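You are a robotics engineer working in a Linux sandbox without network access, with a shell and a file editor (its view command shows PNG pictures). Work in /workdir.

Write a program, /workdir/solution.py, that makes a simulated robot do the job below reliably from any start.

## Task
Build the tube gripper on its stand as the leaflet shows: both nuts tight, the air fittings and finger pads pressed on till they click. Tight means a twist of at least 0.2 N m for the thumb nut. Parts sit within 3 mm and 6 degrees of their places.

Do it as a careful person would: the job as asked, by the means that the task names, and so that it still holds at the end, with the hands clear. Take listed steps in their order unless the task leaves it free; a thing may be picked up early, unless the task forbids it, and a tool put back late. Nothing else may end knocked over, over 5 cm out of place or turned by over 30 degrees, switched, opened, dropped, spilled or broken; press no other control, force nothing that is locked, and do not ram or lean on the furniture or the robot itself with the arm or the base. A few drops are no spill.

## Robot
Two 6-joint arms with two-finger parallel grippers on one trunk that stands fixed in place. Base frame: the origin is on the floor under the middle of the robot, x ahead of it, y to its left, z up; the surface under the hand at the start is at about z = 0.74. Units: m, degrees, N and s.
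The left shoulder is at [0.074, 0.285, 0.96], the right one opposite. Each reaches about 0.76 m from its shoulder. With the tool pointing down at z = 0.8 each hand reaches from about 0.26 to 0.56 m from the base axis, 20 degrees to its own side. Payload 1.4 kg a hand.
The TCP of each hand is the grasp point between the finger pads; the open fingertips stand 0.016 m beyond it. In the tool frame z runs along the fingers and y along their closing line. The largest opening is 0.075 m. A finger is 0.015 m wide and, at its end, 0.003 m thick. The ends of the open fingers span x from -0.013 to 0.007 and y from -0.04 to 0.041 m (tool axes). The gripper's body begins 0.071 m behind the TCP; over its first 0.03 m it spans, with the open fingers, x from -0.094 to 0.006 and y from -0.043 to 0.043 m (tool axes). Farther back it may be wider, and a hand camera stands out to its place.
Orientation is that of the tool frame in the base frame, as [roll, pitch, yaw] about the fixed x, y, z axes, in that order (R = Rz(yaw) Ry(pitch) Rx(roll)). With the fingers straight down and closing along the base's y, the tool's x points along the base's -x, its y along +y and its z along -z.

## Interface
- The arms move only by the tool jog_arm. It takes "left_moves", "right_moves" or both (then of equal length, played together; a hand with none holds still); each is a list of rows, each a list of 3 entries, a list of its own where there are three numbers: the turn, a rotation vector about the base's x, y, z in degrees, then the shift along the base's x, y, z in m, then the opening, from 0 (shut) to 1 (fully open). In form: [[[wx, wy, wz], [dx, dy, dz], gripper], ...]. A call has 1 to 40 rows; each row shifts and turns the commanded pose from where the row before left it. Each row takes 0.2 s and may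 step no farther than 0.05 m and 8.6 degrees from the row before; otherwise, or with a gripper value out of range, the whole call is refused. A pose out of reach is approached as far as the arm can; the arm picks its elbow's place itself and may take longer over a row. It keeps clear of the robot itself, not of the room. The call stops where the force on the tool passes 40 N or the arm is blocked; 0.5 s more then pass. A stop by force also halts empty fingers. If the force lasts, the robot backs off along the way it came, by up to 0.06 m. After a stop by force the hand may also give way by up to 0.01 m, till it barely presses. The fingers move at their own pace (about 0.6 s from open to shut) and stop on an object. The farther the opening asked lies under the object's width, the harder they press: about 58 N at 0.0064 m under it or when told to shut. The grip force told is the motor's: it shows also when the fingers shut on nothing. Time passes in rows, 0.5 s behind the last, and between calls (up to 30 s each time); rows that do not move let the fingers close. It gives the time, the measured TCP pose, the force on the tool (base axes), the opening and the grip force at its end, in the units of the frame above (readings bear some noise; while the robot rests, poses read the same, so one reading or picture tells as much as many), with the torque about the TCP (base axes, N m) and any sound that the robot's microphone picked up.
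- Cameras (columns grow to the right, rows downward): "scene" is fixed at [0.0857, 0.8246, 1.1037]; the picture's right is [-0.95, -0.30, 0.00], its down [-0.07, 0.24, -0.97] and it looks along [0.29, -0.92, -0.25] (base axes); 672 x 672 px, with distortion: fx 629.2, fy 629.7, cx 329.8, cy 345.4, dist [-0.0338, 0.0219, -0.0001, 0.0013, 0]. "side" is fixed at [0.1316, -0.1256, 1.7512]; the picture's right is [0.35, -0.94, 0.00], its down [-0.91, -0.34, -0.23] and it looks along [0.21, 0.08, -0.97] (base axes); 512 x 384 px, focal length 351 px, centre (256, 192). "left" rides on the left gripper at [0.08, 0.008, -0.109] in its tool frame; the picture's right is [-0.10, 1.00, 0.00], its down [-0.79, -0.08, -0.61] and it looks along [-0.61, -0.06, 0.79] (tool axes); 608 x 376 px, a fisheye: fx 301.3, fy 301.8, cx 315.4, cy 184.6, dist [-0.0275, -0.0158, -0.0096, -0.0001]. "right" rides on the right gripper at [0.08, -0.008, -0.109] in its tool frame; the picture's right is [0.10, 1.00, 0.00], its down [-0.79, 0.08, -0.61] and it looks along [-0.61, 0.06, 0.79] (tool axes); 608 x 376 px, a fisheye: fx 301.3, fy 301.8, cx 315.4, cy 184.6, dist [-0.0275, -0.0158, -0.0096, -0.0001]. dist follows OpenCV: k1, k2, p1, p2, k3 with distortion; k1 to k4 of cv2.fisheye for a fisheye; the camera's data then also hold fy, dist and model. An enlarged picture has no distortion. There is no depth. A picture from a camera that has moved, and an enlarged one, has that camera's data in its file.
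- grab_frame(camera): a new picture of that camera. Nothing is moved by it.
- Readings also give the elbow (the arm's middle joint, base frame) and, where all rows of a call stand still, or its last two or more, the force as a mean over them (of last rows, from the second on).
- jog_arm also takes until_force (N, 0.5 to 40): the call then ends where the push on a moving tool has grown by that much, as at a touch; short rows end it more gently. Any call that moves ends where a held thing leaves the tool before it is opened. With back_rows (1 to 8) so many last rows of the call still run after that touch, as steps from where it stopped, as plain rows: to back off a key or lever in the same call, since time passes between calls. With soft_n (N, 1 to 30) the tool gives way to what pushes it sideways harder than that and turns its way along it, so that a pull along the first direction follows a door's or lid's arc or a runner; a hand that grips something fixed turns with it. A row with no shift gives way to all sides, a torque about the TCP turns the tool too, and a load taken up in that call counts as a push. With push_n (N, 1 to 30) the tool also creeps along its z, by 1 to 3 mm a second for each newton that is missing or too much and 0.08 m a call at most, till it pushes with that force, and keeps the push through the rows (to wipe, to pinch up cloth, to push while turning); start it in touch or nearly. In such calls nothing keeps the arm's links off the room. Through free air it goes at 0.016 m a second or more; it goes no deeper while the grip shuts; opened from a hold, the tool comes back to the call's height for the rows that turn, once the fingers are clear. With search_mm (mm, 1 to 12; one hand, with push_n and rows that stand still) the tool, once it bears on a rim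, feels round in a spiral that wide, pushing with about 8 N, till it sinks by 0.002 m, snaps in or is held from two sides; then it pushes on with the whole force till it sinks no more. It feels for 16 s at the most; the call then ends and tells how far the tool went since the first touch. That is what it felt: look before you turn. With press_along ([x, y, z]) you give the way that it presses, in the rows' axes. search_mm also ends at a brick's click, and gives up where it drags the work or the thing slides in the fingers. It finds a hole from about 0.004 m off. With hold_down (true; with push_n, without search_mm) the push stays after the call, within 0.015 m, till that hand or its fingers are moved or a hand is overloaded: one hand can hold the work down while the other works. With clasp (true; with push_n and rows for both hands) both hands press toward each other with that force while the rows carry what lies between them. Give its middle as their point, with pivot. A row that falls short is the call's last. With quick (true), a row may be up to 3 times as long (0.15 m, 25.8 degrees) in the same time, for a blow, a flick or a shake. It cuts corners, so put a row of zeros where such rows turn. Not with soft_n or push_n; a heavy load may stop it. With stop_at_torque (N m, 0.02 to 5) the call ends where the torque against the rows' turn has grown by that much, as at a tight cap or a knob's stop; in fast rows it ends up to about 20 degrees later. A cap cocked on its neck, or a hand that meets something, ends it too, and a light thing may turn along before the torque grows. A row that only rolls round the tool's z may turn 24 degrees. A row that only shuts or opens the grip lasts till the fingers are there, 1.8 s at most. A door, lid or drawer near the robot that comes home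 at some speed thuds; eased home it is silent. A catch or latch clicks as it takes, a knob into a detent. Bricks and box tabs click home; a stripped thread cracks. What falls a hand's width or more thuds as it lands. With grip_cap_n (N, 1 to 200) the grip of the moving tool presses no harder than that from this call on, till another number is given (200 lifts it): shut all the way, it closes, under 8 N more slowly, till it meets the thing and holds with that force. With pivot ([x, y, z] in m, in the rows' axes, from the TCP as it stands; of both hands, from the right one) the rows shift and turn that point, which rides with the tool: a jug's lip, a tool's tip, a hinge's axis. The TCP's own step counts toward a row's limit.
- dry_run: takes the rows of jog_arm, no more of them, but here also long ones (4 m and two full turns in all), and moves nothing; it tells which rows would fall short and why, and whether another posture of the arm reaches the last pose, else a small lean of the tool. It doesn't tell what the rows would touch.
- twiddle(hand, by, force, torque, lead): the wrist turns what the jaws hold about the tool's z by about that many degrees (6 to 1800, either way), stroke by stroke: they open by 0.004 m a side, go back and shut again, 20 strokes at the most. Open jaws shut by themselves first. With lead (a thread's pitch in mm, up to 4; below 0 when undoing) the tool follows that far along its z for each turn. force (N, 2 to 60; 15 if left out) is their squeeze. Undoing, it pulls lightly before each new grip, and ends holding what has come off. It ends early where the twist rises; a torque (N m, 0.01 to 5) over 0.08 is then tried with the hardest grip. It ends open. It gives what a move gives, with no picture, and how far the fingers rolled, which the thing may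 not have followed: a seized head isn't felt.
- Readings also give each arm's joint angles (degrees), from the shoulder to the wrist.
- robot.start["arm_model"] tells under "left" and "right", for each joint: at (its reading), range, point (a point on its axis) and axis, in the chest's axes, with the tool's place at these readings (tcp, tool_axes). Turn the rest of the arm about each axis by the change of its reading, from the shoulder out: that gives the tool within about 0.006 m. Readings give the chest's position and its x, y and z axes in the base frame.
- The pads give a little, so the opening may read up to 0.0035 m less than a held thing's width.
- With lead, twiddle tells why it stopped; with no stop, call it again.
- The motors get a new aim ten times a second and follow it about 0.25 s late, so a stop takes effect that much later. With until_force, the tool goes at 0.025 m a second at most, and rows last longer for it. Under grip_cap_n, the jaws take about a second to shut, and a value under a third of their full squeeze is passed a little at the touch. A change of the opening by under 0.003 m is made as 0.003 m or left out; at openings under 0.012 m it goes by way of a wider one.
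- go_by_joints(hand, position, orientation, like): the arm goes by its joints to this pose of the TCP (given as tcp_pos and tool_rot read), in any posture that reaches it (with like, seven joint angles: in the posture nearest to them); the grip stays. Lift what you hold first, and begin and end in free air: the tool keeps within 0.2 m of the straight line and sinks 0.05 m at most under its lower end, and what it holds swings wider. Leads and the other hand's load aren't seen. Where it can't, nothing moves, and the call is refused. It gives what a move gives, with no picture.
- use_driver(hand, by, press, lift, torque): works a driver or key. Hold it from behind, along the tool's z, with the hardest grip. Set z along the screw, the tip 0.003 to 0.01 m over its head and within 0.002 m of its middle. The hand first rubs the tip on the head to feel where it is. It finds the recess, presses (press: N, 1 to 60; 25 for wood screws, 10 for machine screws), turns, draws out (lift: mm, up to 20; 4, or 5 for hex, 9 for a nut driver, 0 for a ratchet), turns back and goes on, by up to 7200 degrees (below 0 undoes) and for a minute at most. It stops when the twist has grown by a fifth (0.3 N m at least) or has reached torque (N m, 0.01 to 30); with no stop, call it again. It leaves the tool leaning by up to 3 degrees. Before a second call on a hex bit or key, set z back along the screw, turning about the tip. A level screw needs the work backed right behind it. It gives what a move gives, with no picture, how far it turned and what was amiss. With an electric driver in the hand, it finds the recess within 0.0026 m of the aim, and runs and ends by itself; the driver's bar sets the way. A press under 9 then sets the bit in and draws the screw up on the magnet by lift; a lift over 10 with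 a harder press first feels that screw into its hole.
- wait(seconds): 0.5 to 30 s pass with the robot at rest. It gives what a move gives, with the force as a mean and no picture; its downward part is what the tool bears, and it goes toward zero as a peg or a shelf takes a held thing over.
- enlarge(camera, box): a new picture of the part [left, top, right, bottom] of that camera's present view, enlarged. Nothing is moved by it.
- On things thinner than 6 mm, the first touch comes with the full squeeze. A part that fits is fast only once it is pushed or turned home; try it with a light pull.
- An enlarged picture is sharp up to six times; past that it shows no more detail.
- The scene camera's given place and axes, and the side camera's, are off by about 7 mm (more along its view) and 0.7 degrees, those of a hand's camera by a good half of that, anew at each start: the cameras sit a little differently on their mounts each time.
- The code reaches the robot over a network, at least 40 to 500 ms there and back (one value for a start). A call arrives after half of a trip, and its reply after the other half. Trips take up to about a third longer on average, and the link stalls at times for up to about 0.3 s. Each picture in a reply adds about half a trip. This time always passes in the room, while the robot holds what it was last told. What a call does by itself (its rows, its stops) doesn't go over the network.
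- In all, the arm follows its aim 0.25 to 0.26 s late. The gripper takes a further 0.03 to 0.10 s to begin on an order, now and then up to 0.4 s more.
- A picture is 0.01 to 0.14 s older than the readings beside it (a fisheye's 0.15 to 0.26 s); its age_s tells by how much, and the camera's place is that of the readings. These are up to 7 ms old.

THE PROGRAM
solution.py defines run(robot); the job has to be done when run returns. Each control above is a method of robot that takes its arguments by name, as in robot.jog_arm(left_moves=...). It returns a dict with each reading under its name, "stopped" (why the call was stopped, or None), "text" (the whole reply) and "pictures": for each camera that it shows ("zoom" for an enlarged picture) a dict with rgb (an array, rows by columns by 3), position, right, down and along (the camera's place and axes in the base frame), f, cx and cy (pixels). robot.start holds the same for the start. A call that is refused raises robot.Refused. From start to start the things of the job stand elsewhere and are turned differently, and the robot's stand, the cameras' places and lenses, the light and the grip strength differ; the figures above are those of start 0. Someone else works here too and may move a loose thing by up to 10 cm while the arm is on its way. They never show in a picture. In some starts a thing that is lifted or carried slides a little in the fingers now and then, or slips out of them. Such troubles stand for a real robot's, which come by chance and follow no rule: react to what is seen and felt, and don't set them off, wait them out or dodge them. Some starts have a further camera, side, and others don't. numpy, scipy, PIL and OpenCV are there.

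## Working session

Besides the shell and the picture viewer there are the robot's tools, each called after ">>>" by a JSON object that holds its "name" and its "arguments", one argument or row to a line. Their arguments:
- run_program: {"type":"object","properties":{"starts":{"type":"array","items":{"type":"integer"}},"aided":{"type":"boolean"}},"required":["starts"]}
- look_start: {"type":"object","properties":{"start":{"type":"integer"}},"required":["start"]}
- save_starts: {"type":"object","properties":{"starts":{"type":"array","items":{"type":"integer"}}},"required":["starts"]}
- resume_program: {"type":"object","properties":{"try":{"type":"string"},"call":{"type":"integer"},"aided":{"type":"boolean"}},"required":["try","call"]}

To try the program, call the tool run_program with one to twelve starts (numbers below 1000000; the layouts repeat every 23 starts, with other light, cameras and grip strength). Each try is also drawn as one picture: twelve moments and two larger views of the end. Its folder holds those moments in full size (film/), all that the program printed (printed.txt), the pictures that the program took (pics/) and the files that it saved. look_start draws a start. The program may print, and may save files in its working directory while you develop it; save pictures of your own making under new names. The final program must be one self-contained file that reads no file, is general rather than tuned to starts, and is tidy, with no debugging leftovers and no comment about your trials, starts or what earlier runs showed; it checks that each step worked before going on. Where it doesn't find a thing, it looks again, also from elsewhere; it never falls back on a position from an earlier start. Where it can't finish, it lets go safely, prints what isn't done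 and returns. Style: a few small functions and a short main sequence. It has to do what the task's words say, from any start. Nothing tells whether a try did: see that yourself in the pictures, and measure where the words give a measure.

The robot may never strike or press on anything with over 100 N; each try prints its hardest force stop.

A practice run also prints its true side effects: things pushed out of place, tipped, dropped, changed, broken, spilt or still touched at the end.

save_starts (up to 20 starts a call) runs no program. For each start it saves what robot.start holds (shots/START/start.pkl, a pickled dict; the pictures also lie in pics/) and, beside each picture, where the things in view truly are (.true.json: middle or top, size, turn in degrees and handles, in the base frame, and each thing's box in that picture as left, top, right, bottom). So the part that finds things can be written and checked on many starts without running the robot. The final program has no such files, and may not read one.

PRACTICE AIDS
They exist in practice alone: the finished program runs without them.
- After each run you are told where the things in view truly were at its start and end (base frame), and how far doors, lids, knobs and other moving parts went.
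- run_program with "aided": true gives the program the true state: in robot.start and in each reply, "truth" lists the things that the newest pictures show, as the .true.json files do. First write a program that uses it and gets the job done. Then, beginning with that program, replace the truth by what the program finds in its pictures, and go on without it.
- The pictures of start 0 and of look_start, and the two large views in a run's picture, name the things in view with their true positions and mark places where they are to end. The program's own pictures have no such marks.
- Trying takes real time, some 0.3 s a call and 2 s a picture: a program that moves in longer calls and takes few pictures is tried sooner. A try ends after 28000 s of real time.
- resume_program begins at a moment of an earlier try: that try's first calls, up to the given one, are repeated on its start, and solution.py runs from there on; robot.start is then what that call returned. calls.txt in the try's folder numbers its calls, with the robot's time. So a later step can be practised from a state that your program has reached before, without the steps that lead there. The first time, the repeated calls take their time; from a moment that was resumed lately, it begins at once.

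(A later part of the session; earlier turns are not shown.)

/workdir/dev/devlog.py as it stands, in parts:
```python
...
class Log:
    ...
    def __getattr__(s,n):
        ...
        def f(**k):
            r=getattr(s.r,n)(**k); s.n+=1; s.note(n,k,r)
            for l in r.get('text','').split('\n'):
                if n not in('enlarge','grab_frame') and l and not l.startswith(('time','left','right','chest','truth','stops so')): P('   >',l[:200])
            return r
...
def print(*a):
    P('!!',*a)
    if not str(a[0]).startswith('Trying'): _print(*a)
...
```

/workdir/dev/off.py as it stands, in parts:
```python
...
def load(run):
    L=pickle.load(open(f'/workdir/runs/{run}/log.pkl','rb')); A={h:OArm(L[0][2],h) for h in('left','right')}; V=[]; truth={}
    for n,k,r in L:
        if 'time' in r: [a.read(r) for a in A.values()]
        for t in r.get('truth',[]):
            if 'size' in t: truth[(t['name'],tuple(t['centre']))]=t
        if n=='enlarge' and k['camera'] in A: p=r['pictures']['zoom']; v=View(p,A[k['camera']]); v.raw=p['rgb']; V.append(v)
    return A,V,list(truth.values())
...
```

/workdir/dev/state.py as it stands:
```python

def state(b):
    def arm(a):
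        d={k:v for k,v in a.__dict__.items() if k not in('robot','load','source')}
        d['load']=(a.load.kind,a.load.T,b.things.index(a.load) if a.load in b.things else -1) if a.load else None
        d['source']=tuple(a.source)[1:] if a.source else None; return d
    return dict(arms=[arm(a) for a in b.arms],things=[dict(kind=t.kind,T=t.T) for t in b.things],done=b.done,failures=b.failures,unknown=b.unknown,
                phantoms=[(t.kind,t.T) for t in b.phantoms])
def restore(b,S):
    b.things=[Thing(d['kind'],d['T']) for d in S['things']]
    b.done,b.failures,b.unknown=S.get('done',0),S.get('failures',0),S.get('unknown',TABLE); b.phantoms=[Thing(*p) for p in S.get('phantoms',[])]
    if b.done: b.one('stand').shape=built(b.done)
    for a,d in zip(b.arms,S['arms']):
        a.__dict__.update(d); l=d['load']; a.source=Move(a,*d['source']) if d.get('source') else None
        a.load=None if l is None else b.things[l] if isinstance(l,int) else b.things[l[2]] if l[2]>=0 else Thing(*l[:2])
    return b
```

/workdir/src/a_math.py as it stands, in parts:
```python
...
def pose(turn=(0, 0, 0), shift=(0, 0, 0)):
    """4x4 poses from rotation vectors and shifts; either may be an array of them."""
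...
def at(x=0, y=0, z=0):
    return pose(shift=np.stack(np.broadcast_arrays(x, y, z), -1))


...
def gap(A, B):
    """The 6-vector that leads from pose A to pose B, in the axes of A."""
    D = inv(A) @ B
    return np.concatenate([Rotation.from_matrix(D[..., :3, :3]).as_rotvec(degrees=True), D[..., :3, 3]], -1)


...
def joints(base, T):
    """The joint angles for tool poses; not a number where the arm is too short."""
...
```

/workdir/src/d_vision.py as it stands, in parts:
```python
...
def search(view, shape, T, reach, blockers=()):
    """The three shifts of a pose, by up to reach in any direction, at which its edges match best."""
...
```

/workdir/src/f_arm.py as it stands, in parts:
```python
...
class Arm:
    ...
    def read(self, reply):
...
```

View /tmp/m.png

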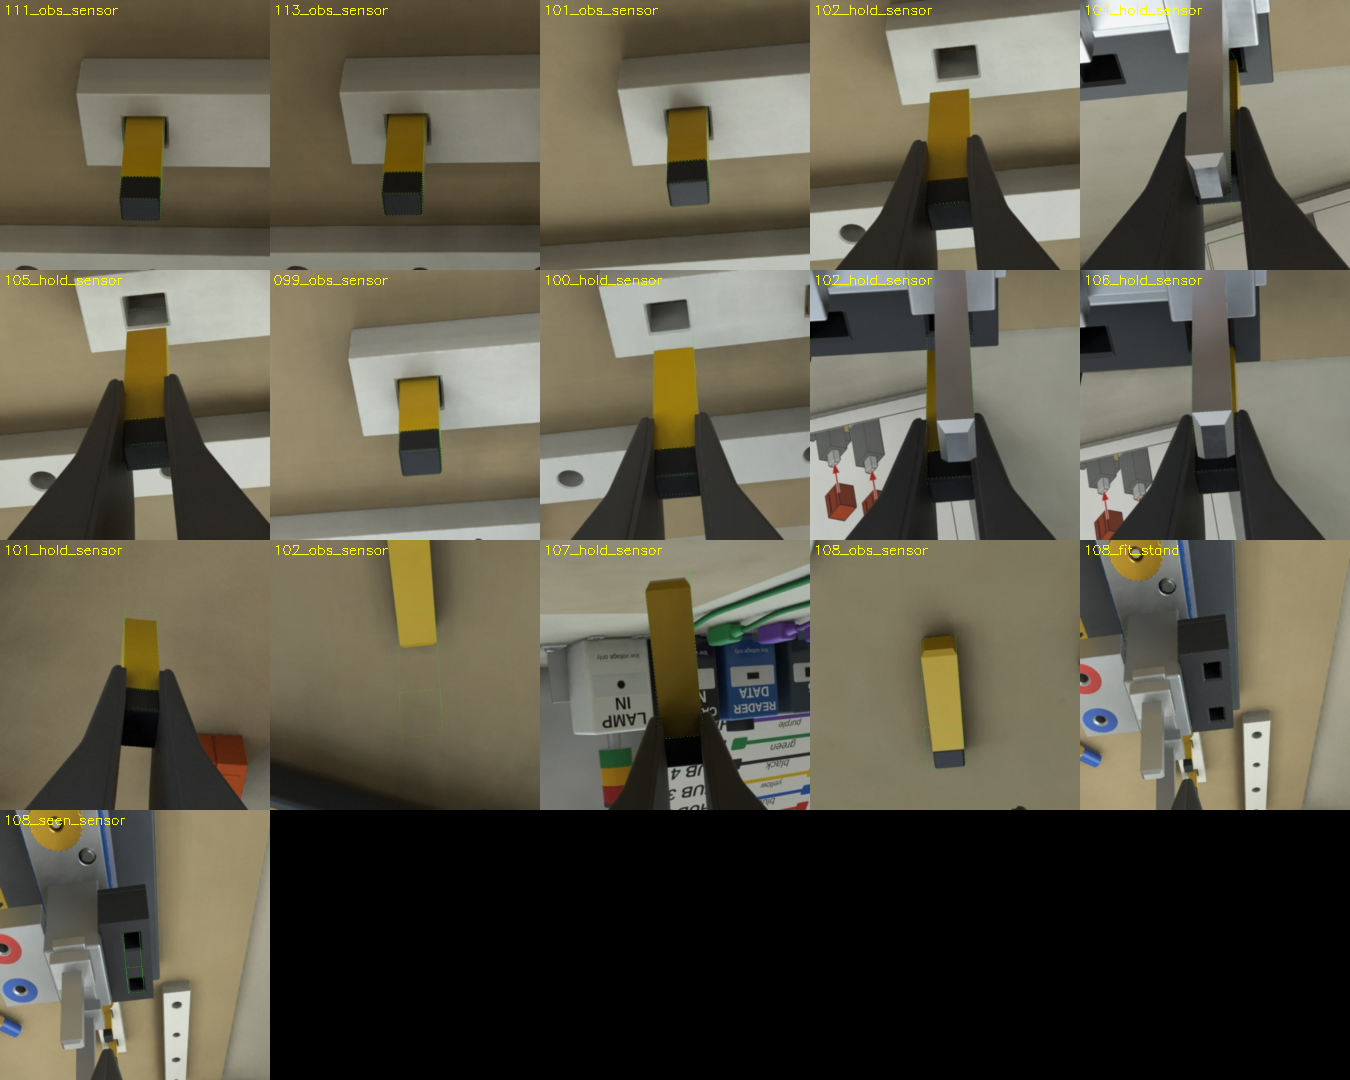

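```bash
cd /workdir; cat > dev/lags.py <<'E'
exec(open('/workdir/dev/p1.py').read().split("if __name__")[0])
def calls(run):
    f=open(f'/workdir/runs/{run}/log.pkl','rb'); out=[]
    while 1:
        try: out.append(pickle.load(f))
        except Exception: return out
def P(r,s): return pose(Rotation.from_euler('xyz',r[s+'_tool_rot'],degrees=True).as_rotvec(degrees=True),1000*np.array(r[s+'_tcp_pos']))
def trace(run):
    C=calls(run); told={s:P(C[0][2],s) for s in('left','right')}; B={'left':np.array([60,300,960]),'right':np.array([60,-300,960])}
    for i,(n,k,r) in enumerate(C):
        for s in told:
            rows=k.get(s+'_moves')
            if rows:
                q0=joints(B[s],told[s])
                for w,d,o in rows: t=told[s]; told[s]=pose(np.array(w,float),t[:3,3]+1000*np.array(d))@at(*-t[:3,3])@t
                q=joints(B[s],P(r,s)); yield i,s,len(rows),rows[-1][2]*75,joints(B[s],told[s]),joints(B[s],told[s])-q0,q,(told[s]-P(r,s))[:3,3],r
                if r['stopped']: told[s]=P(r,s)
            if n=='go_by_joints' and k['hand']==s: told[s]=pose(Rotation.from_euler('xyz',k['orientation'],degrees=True).as_rotvec(degrees=True),1000*np.array(k['position']))
if __name__=='__main__':
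  np.set_printoptions(precision=1,floatmode='fixed',sign=' ')
  for i,s,n,o,qt,dq,q,e,r in trace(sys.argv[1]):
    if int(sys.argv[2])<=i<=int(sys.argv[3]): print(i,s[0],n,'o%.0f'%o,'dq',dq,'lag',qt-q,'e',e,'F',np.array(r[s+'_ft_force']),'w%.1f'%(1000*r[s+'_width']))
E
python dev/lags.py 036_start9 567 602
```

```text
568 l 11 o26 dq [-36.4  36.1 -46.8  19.1 -23.0 -47.2] lag [-2.7 -2.2  5.1 -6.8 -6.5  3.3] e [ 1.0 -4.3 -0.4] F [ 4.3 -2.6 -0.5] w26.0
571 l 1 o26 dq [ 0.2  0.2  2.7 -3.5  1.1  1.9] lag [-2.7 -2.4  6.1 -7.9 -6.3  3.4] e [-0.2 -3.9 -2.5] F [-0.7  0.1  0.7] w26.0
572 l 1 o26 dq [-1.6 -1.4  3.0 -3.0 -3.0  2.1] lag [-3.0 -2.8  5.6 -8.1 -6.4  4.2] e [ 0.8 -7.7  4.6] F [ 4.2 -4.2 -0.2] w26.0
573 l 1 o26 dq [-0.8 -0.8  0.0 -0.0 -0.0  0.9] lag [-2.9 -3.0  6.1 -8.7 -6.2  4.1] e [ 0.9 -7.1  4.1] F [-5.3  5.8 -1.1] w26.0
574 l 1 o26 dq [-0.3 -0.4 -0.0  0.0  0.0  0.0] lag [-2.8 -2.9  6.0 -8.4 -6.2  4.1] e [ 0.9 -6.5  3.9] F [ 1.2 -1.4 -0.8] w26.0
575 l 2 o26 dq [-0.0  2.8  2.4 -5.2 -0.0 -0.0] lag [-2.8 -1.7  5.9 -8.6 -6.3  4.0] e [-0.7 -4.7 -4.4] F [ 1.1 -0.6  1.3] w26.0
576 l 1 o26 dq [-0.1  0.6  0.0 -0.0  0.0  0.0] lag [-2.8 -1.6  5.3 -8.1 -6.3  3.9] e [-0.4 -5.3 -3.2] F [ 1.0  0.6  1.0] w26.0
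577 l 1 o26 dq [-0.0  0.3  0.0 -0.0 -0.0 -0.0] lag [-2.8 -1.8  5.4 -8.1 -6.2  4.0] e [-0.0 -5.5 -1.3] F [-5.9  6.7  0.2] w26.0
578 l 1 o0 dq [ 0.0  0.0  0.0  0.0  0.0  0.0] lag [-2.8 -2.0  5.7 -8.1 -6.2  3.8] e [-1.1 -4.8 -1.4] F [ 0.9 -0.2  0.7] w0.0
579 l 4 o26 dq [ 2.8  2.0 -5.8  8.1  6.2 -3.8] lag [-2.5 -2.4  5.6 -7.4 -5.9  3.0] e [ 0.6 -4.2 -1.6] F [-1.8  1.7 -0.3] w26.0
580 l 2 o26 dq [ 0.0 -2.2 -2.2  4.4  0.0  0.0] lag [-2.6 -3.4  5.3 -7.1 -5.9  3.0] e [ 2.2 -6.8  6.7] F [ 2.1 -0.3 -2.5] w26.0
581 l 2 o26 dq [ 3.8 -8.5 13.1 -9.9 -3.6  2.5] lag [-2.6 -3.0  5.7 -7.9 -6.3  3.7] e [ 2.1 -2.8  3.5] F [ 4.8 -3.4 -0.7] w26.0
584 l 1 o26 dq [ 0.5  2.7 -1.7  1.8  0.7  1.1] lag [-2.6 -2.1  4.9 -7.2 -5.9  3.5] e [ 1.7 -4.1 -0.3] F [-2.1  1.4  0.4] w26.0
585 l 1 o26 dq [-1.6 -1.3  3.0 -3.0 -3.0  2.1] lag [-3.1 -3.2  6.3 -8.6 -6.2  4.1] e [-0.0 -6.0  4.6] F [ 2.7 -2.4 -0.1] w26.0
586 l 1 o26 dq [-0.9 -1.2  0.0  0.0 -0.0  0.9] lag [-3.0 -2.9  5.8 -8.2 -6.1  4.2] e [ 0.1 -6.2  4.1] F [ 0.6  0.1 -2.0] w26.0
587 l 1 o26 dq [-0.3 -0.3  0.0 -0.0 -0.0 -0.0] lag [-2.9 -3.1  5.9 -8.5 -5.9  4.1] e [ 1.1 -5.9  5.1] F [-2.5  1.5 -1.9] w26.0
588 l 2 o26 dq [-0.0  3.2  2.2 -5.4 -0.0 -0.0] lag [-3.0 -2.0  6.4 -9.1 -6.0  4.1] e [-2.0 -4.2 -3.8] F [ 0.3 -1.6  1.5] w26.0
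589 l 1 o26 dq [-0.1  0.4 -0.0  0.0  0.0  0.0] lag [-2.9 -2.0  6.1 -8.8 -5.9  4.0] e [-1.4 -4.1 -2.7] F [ 0.2  0.1  0.9] w26.0
590 l 1 o26 dq [ 0.0  0.2 -0.0  0.0  0.0  0.0] lag [-2.9 -1.9  5.9 -8.4 -6.0  3.9] e [-1.6 -3.8 -2.7] F [ 2.7 -3.3  1.0] w26.0
591 l 4 o26 dq [ 2.9  1.9 -5.9  8.4  6.0 -3.9] lag [-2.7 -2.4  5.6 -7.6 -5.7  2.7] e [ 0.2 -4.3 -1.6] F [-2.8  1.4 -0.6] w26.0
592 l 2 o26 dq [ 0.0 -2.4 -2.1  4.5  0.0  0.0] lag [-2.7 -3.6  5.7 -7.4 -5.7  2.7] e [ 1.4 -5.7  5.9] F [-0.3 -0.8 -1.2] w26.0
593 l 1 o26 dq [-4.3  3.3 -7.7  2.0 -3.3 -1.9] lag [-2.7 -2.7  6.4 -7.8 -6.4  3.3] e [-0.8 -2.7 -2.8] F [ 4.8 -2.9  0.2] w26.0
596 l 1 o26 dq [ 0.1  1.0  1.9 -3.2  0.6  0.2] lag [-2.7 -2.5  6.6 -8.4 -6.0  3.6] e [-1.3 -3.8 -4.2] F [-2.3  2.3  1.3] w26.0
597 l 1 o26 dq [-1.6 -1.5  3.0 -3.0 -3.0  2.1] lag [-2.9 -3.7  7.1 -9.1 -6.5  4.0] e [ 0.2 -5.5  5.3] F [ 4.5 -3.8 -1.2] w26.0
598 l 1 o26 dq [-0.8 -1.3 -0.0  0.0 -0.0  0.9] lag [-2.7 -3.3  6.4 -8.5 -6.2  3.9] e [ 0.7 -4.9  4.9] F [ 6.1 -6.0 -0.5] w26.0
599 l 1 o26 dq [-0.2 -0.2 -0.0  0.0 -0.0 -0.0] lag [-2.7 -3.4  6.5 -8.6 -6.2  3.9] e [ 0.8 -4.8  5.0] F [ 0.9 -0.4 -0.6] w26.0
600 l 2 o26 dq [-0.0  2.9  2.4 -5.2 -0.0 -0.0] lag [-2.7 -2.1  6.7 -9.2 -6.2  4.0] e [-1.1 -3.4 -4.4] F [ 0.5 -1.6  1.0] w26.0
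601 l 1 o26 dq [-0.1  0.5  0.0 -0.0 -0.0 -0.0] lag [-2.6 -1.7  5.7 -8.1 -6.1  4.0] e [-0.4 -3.4 -3.6] F [ 1.8 -0.9  1.1] w26.0
602 l 1 o26 dq [ 0.0  0.4 -0.0  0.0  0.0 -0.0] lag [-2.9 -1.8  5.5 -8.1 -6.2  3.8] e [-1.0 -5.5 -2.5] F [-7.0  5.5  0.0] w26.0
```

```bash
cd /workdir; cat > /tmp/l2.py <<'E'
exec(open('/workdir/dev/lags.py').read().split("if __name__=='__main__':\n  np.set")[0])
np.set_printoptions(precision=1,floatmode='fixed',sign=' ')
import glob,collections
cnt=collections.Counter()
for d in sorted(glob.glob('/workdir/runs/036_*')):
    run=d.split('/')[-1]; prev={'left':0,'right':0}; out=[]
    for i,s,n,o,qt,dq,q,e,r in trace(run):
        for l in r['text'].split('\n'):
            if l and not l.startswith(('time','left','right','chest','truth','stops so')): cnt[__import__('re').sub(r'[-\d.]+','#',l)[:150]]+=1
        if n>=5 and o>0 and abs(dq).max()>15:
            lag=abs(qt-q).max()
            if (lag>2.5)!=(prev[s]>2.5): out.append('%d%s%s%.0f'%(i,s[0],'+' if lag>2.5 else '-',lag))
            prev[s]=lag
    print(run[9:],' '.join(out)[:260])
for k,v in cnt.most_common(12): print(v,k)
E
python /tmp/l2.py; python dev/lags.py 036_start9 500 566 | awk 'NR%4==0' | cut -c1-130
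```

```text
0 
10 1043l+3 1051l-1
12 
13 565l+5 643l-1
14 
16 
18 656l+6 675l-1 682l+3 685l-2 688l+22 716l-2
2 
3 345r+3 367r-1 597l+11 618l-0 625l+5 638l-1
7 672r+3 691r-0 877r+3
8 
9 568l+7
113 stopped in row # (left hand): the held thing left the tool; the commanded pose is now the measured one
17 heard: snap
7 the right forearm leant on something, up to # N
5 stopped in row # (right hand): the arm was blocked; the commanded pose is now the measured one
4 heard: pop
2 stopped in row # (left hand): the force on the tool passed its limit at # N (the readings are from after the stop); the commanded pose is now the meas
2 stopped in row # (right hand): the arm was blocked (hand on something outside); the commanded pose is now the measured one
1 heard: thud
1 stopped in row # (right hand): the held thing left the tool; the commanded pose is now the measured one
503 l 8 o0 dq [ -5.4 -11.5   9.5  -8.8 -16.7 -37.5] lag [-0.0 -0.1 -0.2  0.1  0.0 -0.0] e [ 0.9 -0.5  1.7] F [ 2.1 -0.5  0.2] w0.0
511 l 2 o35 dq [-0.0  2.9  1.5 -4.4 -0.0 -0.0] lag [ 0.2  0.6 -0.0 -0.4  0.2  0.0] e [ 0.3  0.8 -2.9] F [-0.5 -0.2  1.6] w35.0
515 l 15 o20 dq [ 0.0  0.0  0.0  0.0  0.0 -0.0] lag [-0.5  1.0 -0.4 -0.9 -1.2  1.4] e [ 1.1  0.7 -7.7] F [-8.0 -2.4  3.4] w24.5
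519 l 15 o20 dq [-0.0  0.0 -0.0  0.0 -0.0  0.0] lag [-0.4  1.1 -0.5 -0.8 -1.1  2.0] e [ 0.9  1.4 -7.8] F [ 3.9  0.6  1.4] w24.5
523 l 15 o20 dq [-0.0 -0.0  0.0 -0.0 -0.0 -0.0] lag [-1.0  1.0 -1.0 -0.7 -2.4  3.3] e [ 1.5  1.7 -7.6] F [-3.5  0.9  3.0] w24.5
527 l 15 o20 dq [ 0.0 -0.0  0.0 -0.0  0.0  0.0] lag [-0.9  1.1 -1.1 -0.6 -2.2  3.6] e [ 1.3  1.6 -7.6] F [-6.0 -2.0  3.8] w24.5
531 l 15 o20 dq [ 0.0  0.0 -0.0  0.0  0.0  0.0] lag [-0.9  1.3 -1.3 -0.4 -2.1  3.4] e [ 1.2  1.4 -8.0] F [-6.9 -0.6  3.3] w24.5
535 l 15 o20 dq [ 0.0 -0.0  0.0 -0.0  0.0 -0.0] lag [-1.0  1.1 -1.0 -0.7 -2.1  3.4] e [ 1.1  0.6 -7.8] F [-6.4 -2.9  3.7] w24.3
539 l 15 o20 dq [ 0.0 -0.0  0.0 -0.0  0.0  0.0] lag [-0.9  0.9 -0.7 -0.9 -2.3  3.1] e [ 1.2  1.4 -8.1] F [ 4.5 -0.5  1.7] w24.3
543 l 15 o20 dq [-0.0  0.0 -0.0  0.0 -0.0  0.0] lag [-1.0  1.0 -0.9 -0.8 -2.3  3.1] e [ 1.4  1.3 -7.6] F [-5.6 -0.4  2.7] w24.5
547 l 15 o20 dq [ 0.0 -0.0  0.0 -0.0  0.0 -0.0] lag [-1.3  1.1 -1.4 -0.5 -2.9  4.3] e [ 1.4  1.5 -7.7] F [ 0.3  2.2  3.9] w24.5
551 l 25 o17 dq [-0.0  0.0 -0.0  0.0  0.0  0.0] lag [-1.5  1.0 -0.7 -0.8 -2.5  4.4] e [-0.7 -1.3 -8.4] F [-2.3 -0.2 -0.2] w35.3
555 l 15 o20 dq [ 0.0  0.0 -0.0  0.0  0.0 -0.0] lag [-2.2 -0.7  1.2 -2.7 -3.7  3.6] e [-1.1 -2.6 -7.9] F [-6.6  1.2  3.5] w24.3
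559 l 25 o19 dq [-0.0  0.0 -0.0  0.0 -0.0 -0.0] lag [-2.6 -2.0  2.4 -4.6 -5.9  3.3] e [ 0.8  0.1 -8.7] F [-0.5 -0.1 -0.4] w35.3
563 l 2 o35 dq [ 0.0 -0.5 -0.2  0.9  0.8 -0.0] lag [-3.1 -3.9  4.1 -5.4 -5.8  1.4] e [-0.1 -4.3 -2.7] F [ 0.0  0.7  0.2] w35.2
```

```bash
cd /workdir; cat > /tmp/l3.py <<'E'
exec(open('/workdir/dev/lags.py').read().split("if __name__=='__main__':\n  np.set")[0])
np.set_printoptions(precision=1,floatmode='fixed',sign=' ')
C=calls(sys.argv[1]); t0=0
for i,s,n,o,qt,dq,q,e,r in trace(sys.argv[1]):
    if int(sys.argv[2])<=i<=int(sys.argv[3]): print(i,'Q' if C[i][1].get('quick') else ' ',n,'o%.0f'%o,'dt%.1f'%(r['time']-t0),'lag',qt-q,'Tz %.2f'%r[s+'_wrist_torque'][2],'w%.1f'%(1000*r[s+'_width']),(r['stopped'] or '')[:22],r.get('heard') or '')
    t0=r['time']
E
python /tmp/l3.py 036_start9 513 563 | awk 'NR<4 || NR>30' ; python dev/lags.py 036_start9 514 514;  for s in 3 7 9 10 12 13 14 16 18; do echo -n "$s:$(grep -c 'left the tool' runs/036_start$s/log.txt) "; done
```

```text
513 Q 15 o20 dt4.6 lag [-0.3  1.3 -0.7 -0.4 -0.7  1.4] Tz 0.16 w24.5  
514 Q 15 o20 dt4.4 lag [-0.2  0.9 -0.2 -1.0 -0.8  1.1] Tz 0.12 w24.3  
515 Q 15 o20 dt4.6 lag [-0.5  1.0 -0.4 -0.9 -1.2  1.4] Tz 0.11 w24.5  
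543 Q 15 o20 dt4.7 lag [-1.0  1.0 -0.9 -0.8 -2.3  3.1] Tz 0.14 w24.5  
544 Q 15 o20 dt4.4 lag [-0.9  1.1 -1.0 -0.6 -2.0  3.7] Tz 0.16 w24.3  
545 Q 15 o20 dt4.6 lag [-1.1  1.0 -0.9 -0.8 -2.1  3.4] Tz 0.08 w24.3  
546 Q 15 o20 dt4.4 lag [-0.9  1.0 -0.8 -0.8 -2.2  3.3] Tz 0.15 w24.5  
547 Q 15 o20 dt4.4 lag [-1.3  1.1 -1.4 -0.5 -2.9  4.3] Tz 0.21 w24.5  
548 Q 15 o20 dt4.2 lag [-1.2  1.0 -0.9 -0.7 -2.4  4.0] Tz 0.27 w24.3  
549   25 o19 dt6.4 lag [-1.2  1.0 -0.8 -0.6 -2.1  3.9] Tz 0.27 w24.3  
550   25 o18 dt7.2 lag [-1.4  0.9 -0.8 -0.7 -2.4  4.4] Tz 0.41 w24.3  
551   25 o17 dt1.4 lag [-1.5  1.0 -0.7 -0.8 -2.5  4.4] Tz 0.01 w35.3  
552 Q 15 o20 dt4.0 lag [-1.8  0.1  0.5 -1.8 -2.9  3.5] Tz 0.35 w24.3  
553   25 o19 dt6.5 lag [-1.9  0.3 -0.0 -1.7 -3.3  4.3] Tz 0.33 w24.3  
554   25 o18 dt1.2 lag [-1.9  0.4 -0.1 -1.7 -3.4  4.3] Tz -0.01 w35.3  
555 Q 15 o20 dt3.8 lag [-2.2 -0.7  1.2 -2.7 -3.7  3.6] Tz 0.39 w24.3  
556   25 o19 dt6.4 lag [-2.1 -0.6  0.9 -2.8 -4.2  4.1] Tz 0.33 w24.3  
557   25 o18 dt1.4 lag [-2.2 -0.6  1.0 -2.9 -4.4  4.0] Tz 0.00 w35.3  
558 Q 15 o20 dt4.0 lag [-2.4 -2.1  2.4 -4.5 -5.7  3.2] Tz 0.39 w24.3  
559   25 o19 dt1.9 lag [-2.6 -2.0  2.4 -4.6 -5.9  3.3] Tz -0.01 w35.3  
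560 Q 15 o20 dt4.0 lag [-3.3 -3.3  4.1 -5.8 -6.6  2.4] Tz 0.44 w24.3  
561   25 o19 dt6.9 lag [-3.3 -3.4  4.2 -6.0 -6.5  2.6] Tz 0.32 w24.3  
562   25 o18 dt6.8 lag [-3.5 -3.5  4.3 -6.3 -6.8  3.1] Tz 0.55 w24.1  
563   2 o35 dt1.2 lag [-3.1 -3.9  4.1 -5.4 -5.8  1.4] Tz 0.09 w35.2  
514 l 15 o20 dq [-0.0 -0.0 -0.0  0.0 -0.0 -0.0] lag [-0.2  0.9 -0.2 -1.0 -0.8  1.1] e [ 1.0  1.2 -7.5] F [-6.4 -0.5  2.0] w24.3
3:19 7:2 9:0 10:9 12:0 13:48 14:0 16:1 18:39 
```

```bash
cd /workdir; cat > /tmp/l4.py <<'E'
exec(open('/workdir/dev/lags.py').read().split("if __name__=='__main__':\n  np.set")[0])
C=calls(sys.argv[1])
for i in map(int,sys.argv[2:]):
    n,k,r=C[i]; print(i,n,{a:(len(b),b[:4],b[-1]) if isinstance(b,list) else b for a,b in k.items()}); print([l[:250] for l in r['text'].split('\n') if not l.startswith(('right','chest','left_j','left_e'))],[x for x in r if not x.startswith(('left','right'))])
E
python /tmp/l4.py 036_start9 551; python /tmp/l3.py 036_start13 520 575 | awk 'NR%2==0' | cut -c1-120
```

```text
551 jog_arm {'left_moves': (25, [[[0, 0, 0], [0, 0, 0], 0.4666666666666667], [[-0.81, 0.17, 0.19], [-0.0006, -0.0022, 0.0059], 0.4666666666666667], [[0.03, 0.02, 6.02], [0.0001, 0.0002, 0.0001], 0.4666666666666667], [[-0.11, 0.09, 5.98], [-0.0002, 0.0005, 0.0002], 0.4666666666666667]], [[-0.08, -0.05, -6.02], [0.0004, -0.0003, -0.0001], 0.22666666666666666]), 'quick': False}
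['time: 1055.9', 'left_tcp_pos: [0.4366, 0.2489, 0.8177]', 'left_tool_rot: [179.2, -21.7, -120.6]', 'left_ft_force: [-2.3, -0.2, -0.2]', 'left_wrist_torque: [0.01, -0.03, 0.01]', 'left_width: 0.0353', 'left_grasp_force: 0.0', "left hand out of reach, approached as far as the arm can: row 1 (row 1: the arm can't take that pose from this posture; short by 0.0 m and 3.0 degrees)", "left joints allow a turn about the tool's z of: [180.0, -60.0]"] ['stopped', 'text', 'time', 'chest position', 'chest axes']
521 Q 17 o20 dt4.7 lag [-0.1  0.8 -0.5 -0.2 -0.6  1.1] Tz 0.10 w24.3  
523 Q 17 o20 dt4.6 lag [ 0.0  0.7 -0.1 -0.6 -0.7  1.0] Tz 0.14 w24.5  
525 Q 17 o20 dt5.1 lag [ 0.1  0.7 -0.1 -0.1 -0.4  0.8] Tz 0.10 w24.5  
527 Q 17 o20 dt4.4 lag [-0.1  1.1 -0.9  0.4 -0.4  0.8] Tz 0.12 w24.3  
529 Q 17 o20 dt4.4 lag [-0.1  0.6 -0.1 -0.2 -0.5  1.0] Tz 0.11 w24.5  
531 Q 17 o20 dt4.8 lag [-0.0  0.6  0.1 -0.5 -0.5  0.7] Tz 0.09 w24.5  
533   29 o19 dt7.3 lag [-0.8  1.7 -1.2  3.4  1.0  5.8] Tz -0.02 w18.5 stopped in row 29 (lef 
535 Q 17 o20 dt5.5 lag [-0.6  0.8  0.1  2.8  0.9  1.3] Tz -0.02 w16.9 stopped in row 17 (lef 
537 Q 17 o20 dt5.3 lag [-0.6  0.8 -0.0  3.0  0.9  1.1] Tz -0.03 w20.3 stopped in row 17 (lef 
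539 Q 17 o20 dt4.8 lag [-0.6  1.2 -0.9  3.0  1.3  1.6] Tz 0.11 w20.3 stopped in row 17 (lef 
541 Q 17 o20 dt5.0 lag [-0.6  1.6 -1.5  4.2  1.5  1.6] Tz 0.01 w19.1 stopped in row 17 (lef 
543 Q 17 o20 dt5.4 lag [-0.4  0.4  0.7  2.6  0.9  0.5] Tz -0.03 w19.6 stopped in row 17 (lef 
545 Q 17 o20 dt5.2 lag [-0.4  1.2 -0.8  3.5  1.1  1.4] Tz 0.00 w19.8 stopped in row 17 (lef 
547 Q 17 o20 dt5.1 lag [-0.4  0.6  0.4  2.7  1.0  0.6] Tz 0.01 w19.3 stopped in row 17 (lef 
549   2 o35 dt1.2 lag [-0.1 -0.2  0.4 -0.5  0.1  0.4] Tz 0.01 w35.3  
553   6 o0 dt4.2 lag [-0.1  0.7 -1.1  0.7  0.1  0.3] Tz 0.03 w0.0  
559   2 o35 dt2.6 lag [ 0.3  0.6 -0.2 -0.0 -0.0 -0.1] Tz -0.11 w34.9  
561   2 o35 dt1.0 lag [ 0.1  0.5  0.1 -0.1 -0.2 -0.2] Tz 0.05 w34.9  
563   1 o35 dt0.8 lag [ 0.1  0.8 -0.8  0.4 -0.3  0.1] Tz -0.02 w34.9  
565 Q 10 o20 dt3.3 lag [-0.8  1.7 -1.3  3.5  1.2  4.9] Tz -0.04 w20.2 stopped in row 10 (lef 
567 Q 17 o20 dt5.1 lag [-0.7  1.3 -1.0  3.7  1.5  3.9] Tz 0.02 w19.6 stopped in row 17 (lef 
569 Q 17 o20 dt5.1 lag [-0.8  0.6  0.6  2.9  1.2  1.3] Tz -0.01 w19.6 stopped in row 17 (lef 
571 Q 17 o20 dt5.0 lag [-0.4  0.7  0.4  2.9  0.7  0.9] Tz -0.02 w20.0 stopped in row 17 (lef 
573 Q 17 o20 dt5.5 lag [-0.3  0.8  0.2  3.0  0.8  1.2] Tz 0.01 w19.8 stopped in row 17 (lef 
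575 Q 17 o20 dt5.3 lag [-0.7  1.0 -0.4  3.6  1.4  1.2] Tz 0.00 w20.9 stopped in row 17 (lef 
```

```bash
cd /workdir; cat > /tmp/l5.py <<'E'
exec(open('/workdir/dev/lags.py').read().split("if __name__=='__main__':\n  np.set")[0])
np.set_printoptions(precision=2,floatmode='fixed',sign=' ')
import glob,collections,re
for d in sorted(glob.glob('/workdir/runs/036_*')):
    C=calls(d.split('/')[-1]); o=[(i,re.search(r'row \d+',l)[0],len(k.get('left_moves',k.get('right_moves',[]))),l[-42:]) for i,(n,k,r) in enumerate(C) for l in r.get('text','').split('\n') if 'out of reach' in l]
    if o: print(d[-7:],len(o),o[:3])
B=np.array([60,300,960])
def rr(T,dec):
    e=Rotation.from_matrix(T[:3,:3]).as_euler('xyz',degrees=True).round(dec); return pose(Rotation.from_euler('xyz',e,degrees=True).as_rotvec(degrees=True),T[:3,3].round(1))
for run,a,b in(('036_start9',514,548),('036_start9',440,470),('036_start16',345,375),('036_start16',425,450)):
  C=calls(run); print(run,a,b,set(len(C[i][1].get('left_moves',[])) for i in range(a,b)))
  for name,wd,dd,endr in(('as is',9,9,0),('w.1',1,9,0),('d.001',9,3,0),('end.1',9,9,1),('each.1',9,9,2)):
    told=P(C[a-1][2],'left'); L=[]
    for n,k,r in C[a:b]:
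        for w,d,o in k.get('left_moves',[]):
            told=pose(np.round(w,wd).astype(float),told[:3,3]+1000*np.round(d,dd))@at(*-told[:3,3])@told
            if endr==2: told=rr(told,1)
        if endr: told=rr(told,1)
        L.append(gap(P(r,'left'),told))
    L=np.array(L); print('  ',name,L[-6:].mean(0)-L[:6].mean(0))
E
python /tmp/l5.py
```

```text
_start7 1 [(907, 'row 1', 4, "'s body; short by 0.003 m and 1.0 degrees)")]
_start9 5 [(520, 'row 1', 15, 's posture; short by 0.0 m and 3.0 degrees)'), (551, 'row 1', 25, 's posture; short by 0.0 m and 3.0 degrees)'), (554, 'row 1', 25, 's posture; short by 0.0 m and 3.0 degrees)')]
036_start9 514 548 {15}
   as is [-0.77 -1.28  2.78  0.04 -0.31  0.04]
   w.1 [-2.11  0.25  3.63  0.04 -0.31  0.04]
   d.001 [ -0.77  -1.28   2.78 -13.62 -24.08  -5.69]
   end.1 [-0.77 -1.28  2.78  0.04 -0.31  0.04]
   each.1 [-0.61 -2.15  2.00  0.04 -0.31  0.04]
036_start9 440 470 {17, 10, 2, 29}
   as is [-0.02  0.33  1.07 -0.09  0.37 -0.84]
   w.1 [ 0.54  0.00  1.07 -0.09  0.37 -0.84]
   d.001 [-0.02  0.33  1.07 -3.99 47.91 -0.70]
   end.1 [-0.02  0.33  1.07 -0.09  0.37 -0.84]
   each.1 [ 2.95 -1.74  1.11 -0.09  0.37 -0.84]
036_start16 345 375 {0, 1, 2, 3, 4, 9, 13, 15, 21}Traceback (most recent call last):
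  File "/tmp/l5.py", line 19, in <module>
    L.append(gap(P(r,'left'),told))
                 ~^^^^^^^^^^
  File "<string>", line 7, in P
KeyError: 'left_tool_rot'
```

```bash
cd /workdir/runs; for s in 3 7 10 12 13 16 18; do echo == $s; awk '/CHECK step 8/{f=1} /CHECK step 10/{f=0} f' 036_start$s/log.txt | grep -E "plan|push|!!|snap|sighted" | sed -E 's/^\[([0-9]+)[^]]*\] +/\1 /; s/skew [^]]*\]//; s/ q \[.*\] (final|\(.stage).*/ \1/; s/ F \[.*//; s/  +/ /g; s/w [0-9.]+ open [0-9. ]+//' | awk '/push \[/{n++; if(n<3){l=l" | "$0}; next} {if(n){print "    ",n" pushes",substr(l,1,120)}; n=0;l=""; print}' | head -13 | cut -c1-135; done
```

```text
== 3
702 plan red fitting [274. 50. 752.] left tilt 7.0 15.0 ('stage
708 plan red fitting [270. 51. 749.] left tilt 15.0 15.0 ('stage
     1 pushes  | 724 push [-0. -0. -1.5] left [-0.4 -0. 3.5]
727 plan red fitting [360. 161. 761.] left tilt 30.0 60.0 final
     3 pushes  | 751 push [-0. -0. -7.] left [-0.3 -0.9 4.5] | 752 push [ -0. -0. -10.] left [-0.2 -1.6 3.4]
756 > heard: snap
757 push_home moved [ 0.2 0.5 -5. ]
763 sighted red fitting [-0.1 -0.4 0.1 -0.1 0.4 1.2]
763 plan blue fitting [ 442. -170. 759.] right tilt 14.0 15.0 ('stage
     1 pushes  | 782 push [-0. -0. -1.5] left [0.7 0.1 2.1]
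785 plan blue fitting [333. 6. 759.] left tilt 45.0 45.0 final
     3 pushes  | 810 push [-0. -0. -7.] left [1.2 0.1 2.4] | 811 push [ -0. -0. -10.] left [1.1 0.3 2. ]
816 > heard: snap
== 7
671 plan red fitting [593. 96. 762.] right tilt 46.0 45.0 ('stage
     1 pushes  | 687 push [-0. -0. -1.5] left [ 3.6 -2.5 4.5]
690 plan red fitting [ 408. -208. 761.] left tilt 46.0 45.0 final
     3 pushes  | 718 push [-0. -0. -7.] left [2. 0. 3.2] | 719 push [ -0. -0. -10.] left [ 1.5 -0.6 2.3]
724 > heard: snap
725 push_home moved [-0.5 0.5 -3.9]
731 sighted red fitting [-0.1 0.6 -0.1 0.8 -0.3 1.7]
731 plan blue fitting [ 462. -165. 760.] left tilt 32.0 60.0 final
     3 pushes  | 754 push [-0. -0. -7.] left [0.5 1.2 4.6] | 755 push [ -0. -0. -10.] left [0.6 0.3 3.8]
759 > heard: snap
760 push_home moved [-1. -0.4 -3.9]
766 sighted blue fitting [-0.5 0.8 -0.2 0.9 -0.4 2.1]
== 10
1124 plan red fitting [588. -64. 760.] right tilt 32.0 30.0 ('stage
     1 pushes  | 1146 push [-0. -0. -1.5] left [-0.8 -0.5 2.8]
1149 plan red fitting [377. 78. 760.] left tilt 45.0 45.0 final
     3 pushes  | 1175 push [-0. -0. -7.] left [ 0.7 -0.1 2.8] | 1176 push [ -0. -0. -10.] left [ 0.3 -0.4 2.4]
1180 > heard: snap
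1181 push_home moved [-0.1 -1.6 -5.5]
1187 sighted red fitting [ 0.2 0.4 -0.1 -0.1 -0.7 1.1]
1187 plan blue fitting [451. -2. 760.] left tilt 21.0 75.0 final
1194 !! Trying again: the fingers do not get down beside the blue fitting
1196 plan blue fitting [451. -1. 760.] left tilt 22.0 75.0 final
1202 !! Trying again: the left arm stopped: stopped in row 2 (left hand): the force on the tool passed its limit at 40 N (the readings 
1204 plan blue fitting [451. -1. 760.] left tilt 23.0 75.0 final
     3 pushes  | 1230 push [-0. -0. -7.] left [-0.7 0. 5.1] | 1231 push [ -0. -0. -10.] left [-1.2 0.3 4.5]
== 12
708 plan red fitting [294. -82. 759.] left tilt 47.0 45.0 final
     17 pushes  | 735 push [-0. -0. -7.] left [ 0.1 -0.6 8.6] | 746 push [-0. -0. -7.] left [0.7 0.2 9.5]
824 !! Trying again: the red fitting does not go in
     1 pushes  | 831 push [-0. -0. -1.5] left [-1.6 2.7 1.6]
843 sighted red fitting None
843 plan red fitting [295. -80. 763.] left tilt 45.0 45.0 final
     17 pushes  | 869 push [-0. -0. -7.] left [ 0.4 -1.3 8.2] | 880 push [-0. -0. -7.] left [ 0.4 -1.1 9.5]
959 !! Trying again: the red fitting does not go in
     1 pushes  | 966 push [-0. -0. -1.5] left [-2. 2.9 2. ]
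978 sighted red fitting None
978 plan red fitting [294. -88. 763.] left tilt 44.0 45.0 final
     3 pushes  | 1002 push [-0. -0. -7.] left [-0.2 -0.1 5.5] | 1003 push [ -0. -0. -10.] left [-0. -0. 4.6]
1007 > heard: snap
== 13
807 plan red fitting [646. 8. 751.] left tilt 45.0 60.0 final
816 !! Trying again: the fingers do not get down beside the red fitting
818 plan red fitting [645. 6. 750.] left tilt 43.0 60.0 final
     17 pushes  | 841 push [-0. -0. -7.] left [-0.2 0.5 7.1] | 852 push [-0. -0. -7.] left [0.1 0.6 7.5]
927 !! Trying again: the red fitting does not go in
     1 pushes  | 934 push [-0. -0. -1.5] left [-1.6 2.1 4.4]
948 sighted red fitting None
948 plan red fitting [648. 3. 754.] left tilt 42.0 60.0 final
958 !! Trying again: the fingers do not get down beside the red fitting
960 plan red fitting [652. -3. 750.] left tilt 31.0 0.0 ('stage
963 !! Trying again: a pose is beyond the left arm's reach
963 plan red fitting [662. -6. 750.] left tilt 34.0 15.0 ('stage
972 !! Trying again: the fingers do not get down beside the red fitting
== 16
737 plan red fitting [300. 118. 760.] right tilt 45.0 45.0 final
     3 pushes  | 764 push [-0. -0. -7.] left [ 0.8 -0.8 3.8] | 765 push [ -0. -0. -10.] left [-0. -0.2 3.1]
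769 > heard: snap
770 push_home moved [-0. -0.7 -5.8]
777 sighted red fitting [-0.7 0.2 0.2 -0.3 -1. 1.1]
777 plan blue fitting [319. -22. 761.] right tilt 51.0 45.0 final
     4 pushes  | 804 push [-0. -0. -7.] left [-2.6 1.2 5.7] | 815 push [-0. -0. -7.] left [-0.7 0.8 5.3]
821 > heard: snap
822 push_home moved [-1. 1. -5.]
829 sighted blue fitting [-0.2 0.2 -0.2 -0.3 -0.5 0.3]
== 18
782 plan red fitting [328. 18. 759.] right tilt 33.0 60.0 final
     8 pushes  | 807 push [-0. -0. -7.] left [-0.3 -0.3 5.6] | 818 push [-0. -0. -7.] left [-0.9 0.1 7.1]
843 > heard: snap
844 push_home moved [-1.4 1.2 -6.3]
852 sighted red fitting [-1.7 -1.5 0.2 -0.8 -0.1 1.6]
852 plan blue fitting [338. -34. 759.] right tilt 7.0 0.0 ('stage
     1 pushes  | 871 push [-0. -0. -1.5] left [-1.2 0.6 2.6]
874 plan blue fitting [328. 4. 760.] left tilt 45.0 45.0 final
     17 pushes  | 898 push [-0. -0. -7.] left [0.5 0. 9.3] | 909 push [-0. -0. -7.] left [-0. 0.6 8.9]
987 !! Trying again: the blue fitting does not go in
     1 pushes  | 996 push [-0. -0. -1.5] left [-1.6 2.3 1.4]
1010 sighted blue fitting None
1010 plan blue fitting [325. 10. 762.] left tilt 46.0 45.0 final
```

```bash
cd /workdir/runs; f(){ awk -v a=$2 -v b=$3 -F'[][ ]' '$2>=a && $2<=b' 036_start$1/log.txt; }; for x in "12 709 824" "13 819 927" "18 875 987" "12 979 1003"; do echo "== $x"; f $x | grep -E "hold|obs|fit " | head -7 | sed -E 's/^\[([0-9]+)[^]]*\] +/\1 /; s/  +/ /g' | cut -c1-110;  f $x | grep push | sed -E 's/.*left \[ *([-0-9.]+) +([-0-9.]+) +([-0-9.]+) *\].*/\3/' | tr '\n' ' '; echo; done
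```

```text
== 12 709 824
711 obs red fitting v 138 sup 0.69 col 0.81 turn [-0.4 -1.4 0.1] shift [ 0.5 -0.9 1.6]
722 hold red fitting v 139 sup 0.28 col 0.62 turn [ 1.2 -0.8 -0. ] shift [ 4.3 0.2 -5.8]
725 fit stand v 140 sup 0.68 col 0.76 turn [-0. -0. 0.5] shift [-2.8 2. 0.9]
728 hold red fitting v 141 sup 0.62 col 0.68 turn [ 0.1 0.1 -0. ] shift [ 0. -0. -0.1]
730 fit stand v 142 sup 0.69 col 0.81 turn [-0.1 0.1 -0.1] shift [-0.1 0. 0.2]
739 hold red fitting v 143 sup 0.61 col 0.68 turn [ 0. -0.1 0. ] shift [ 0. -0. 0.]
741 fit stand v 144 sup 0.69 col 0.96 turn [-0. 0.1 0.1] shift [-0.5 0.1 0.4]
8.6 9.5 10. 10.1 15.6 8.7 8.9 9.8 9.9 16.3 8.4 9.1 9.4 9.6 8.7 9.9 9.5 
== 13 819 927
821 obs red fitting v 142 sup 0.69 col 0.81 turn [-0.9 -1.3 -0.1] shift [ 4. -4.4 0.1]
830 hold red fitting v 143 sup 0.57 col 0.79 turn [ 0.3 -0.7 -0.1] shift [ 4.5 0.1 -4.3]
833 fit stand v 144 sup 0.66 col 0.74 turn [ 0.3 -0.1 0.8] shift [-1.5 1.8 2.9]
836 hold red fitting v 145 sup 0.66 col 0.74 turn [ 0.4 0.5 -0. ] shift [-0.2 0.1 0.1]
838 fit stand v 146 sup 0.64 col 0.67 turn [ 0.1 0. -0.1] shift [-0.1 0. -0.2]
845 hold red fitting v 147 sup 0.69 col 0.71 turn [0.3 0.4 0. ] shift [-0.2 -0.1 0.1]
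847 fit stand v 148 sup 0.63 col 0.82 turn [-0.1 -0.1 -0.1] shift [-0.6 -0.6 0.5]
7.1 7.5 13.2 13.2 6.7 7.1 6.1 7.3 7.9 7.1 7.5 13.7 12.9 13.1 12.9 6.5 6.7 
== 18 875 987
878 obs blue fitting v 156 sup 0.54 col 0.79 turn [ 0.3 1.4 -0.3] shift [-3.2 3.4 0.1]
888 hold blue fitting v 157 sup 0.59 col 0.66 turn [ 0. -0.8 -0. ] shift [ 3. -0.3 -5.3]
891 fit stand v 158 sup 0.67 col 0.86 turn [0. 0.1 0.5] shift [-1.6 -0.2 1. ]
894 hold blue fitting v 159 sup 0.62 col 0.75 turn [ 0.1 -0.2 -0. ] shift [ 0.2 0.2 -0.2]
896 fit stand v 160 sup 0.68 col 0.75 turn [-0.1 0.1 -0.1] shift [-0.2 -0.5 -0.2]
902 hold blue fitting v 161 sup 0.65 col 0.72 turn [ 0. -0.1 -0. ] shift [ 0.2 0.1 -0.3]
904 fit stand v 162 sup 0.67 col 0.84 turn [-0. -0.1 -0. ] shift [-0.5 -0.7 0.7]
9.3 8.9 9.8 10.1 9.8 15.6 15.5 8.5 8.8 9.4 9.6 10.3 9.8 10.4 9.4 10.2 9.4 
== 12 979 1003
981 obs red fitting v 164 sup 0.62 col 0.74 turn [-0.6 2.1 0.5] shift [-0.6 -6.7 -2.3]
990 hold red fitting v 165 sup 0.22 col 0.50 turn [-0.1 0.3 -0.1] shift [ 1.3 0.3 -4. ]
993 fit stand v 166 sup 0.67 col 0.76 turn [0.2 0.1 0.2] shift [-1.5 0.8 0.7]
997 hold red fitting v 167 sup 0.63 col 0.67 turn [ 0. -0.2 -0. ] shift [ 0.3 0. -0.4]
999 fit stand v 168 sup 0.68 col 0.77 turn [-0. 0. 0.1] shift [-0.3 0.2 0.5]
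5.5 4.6 
```

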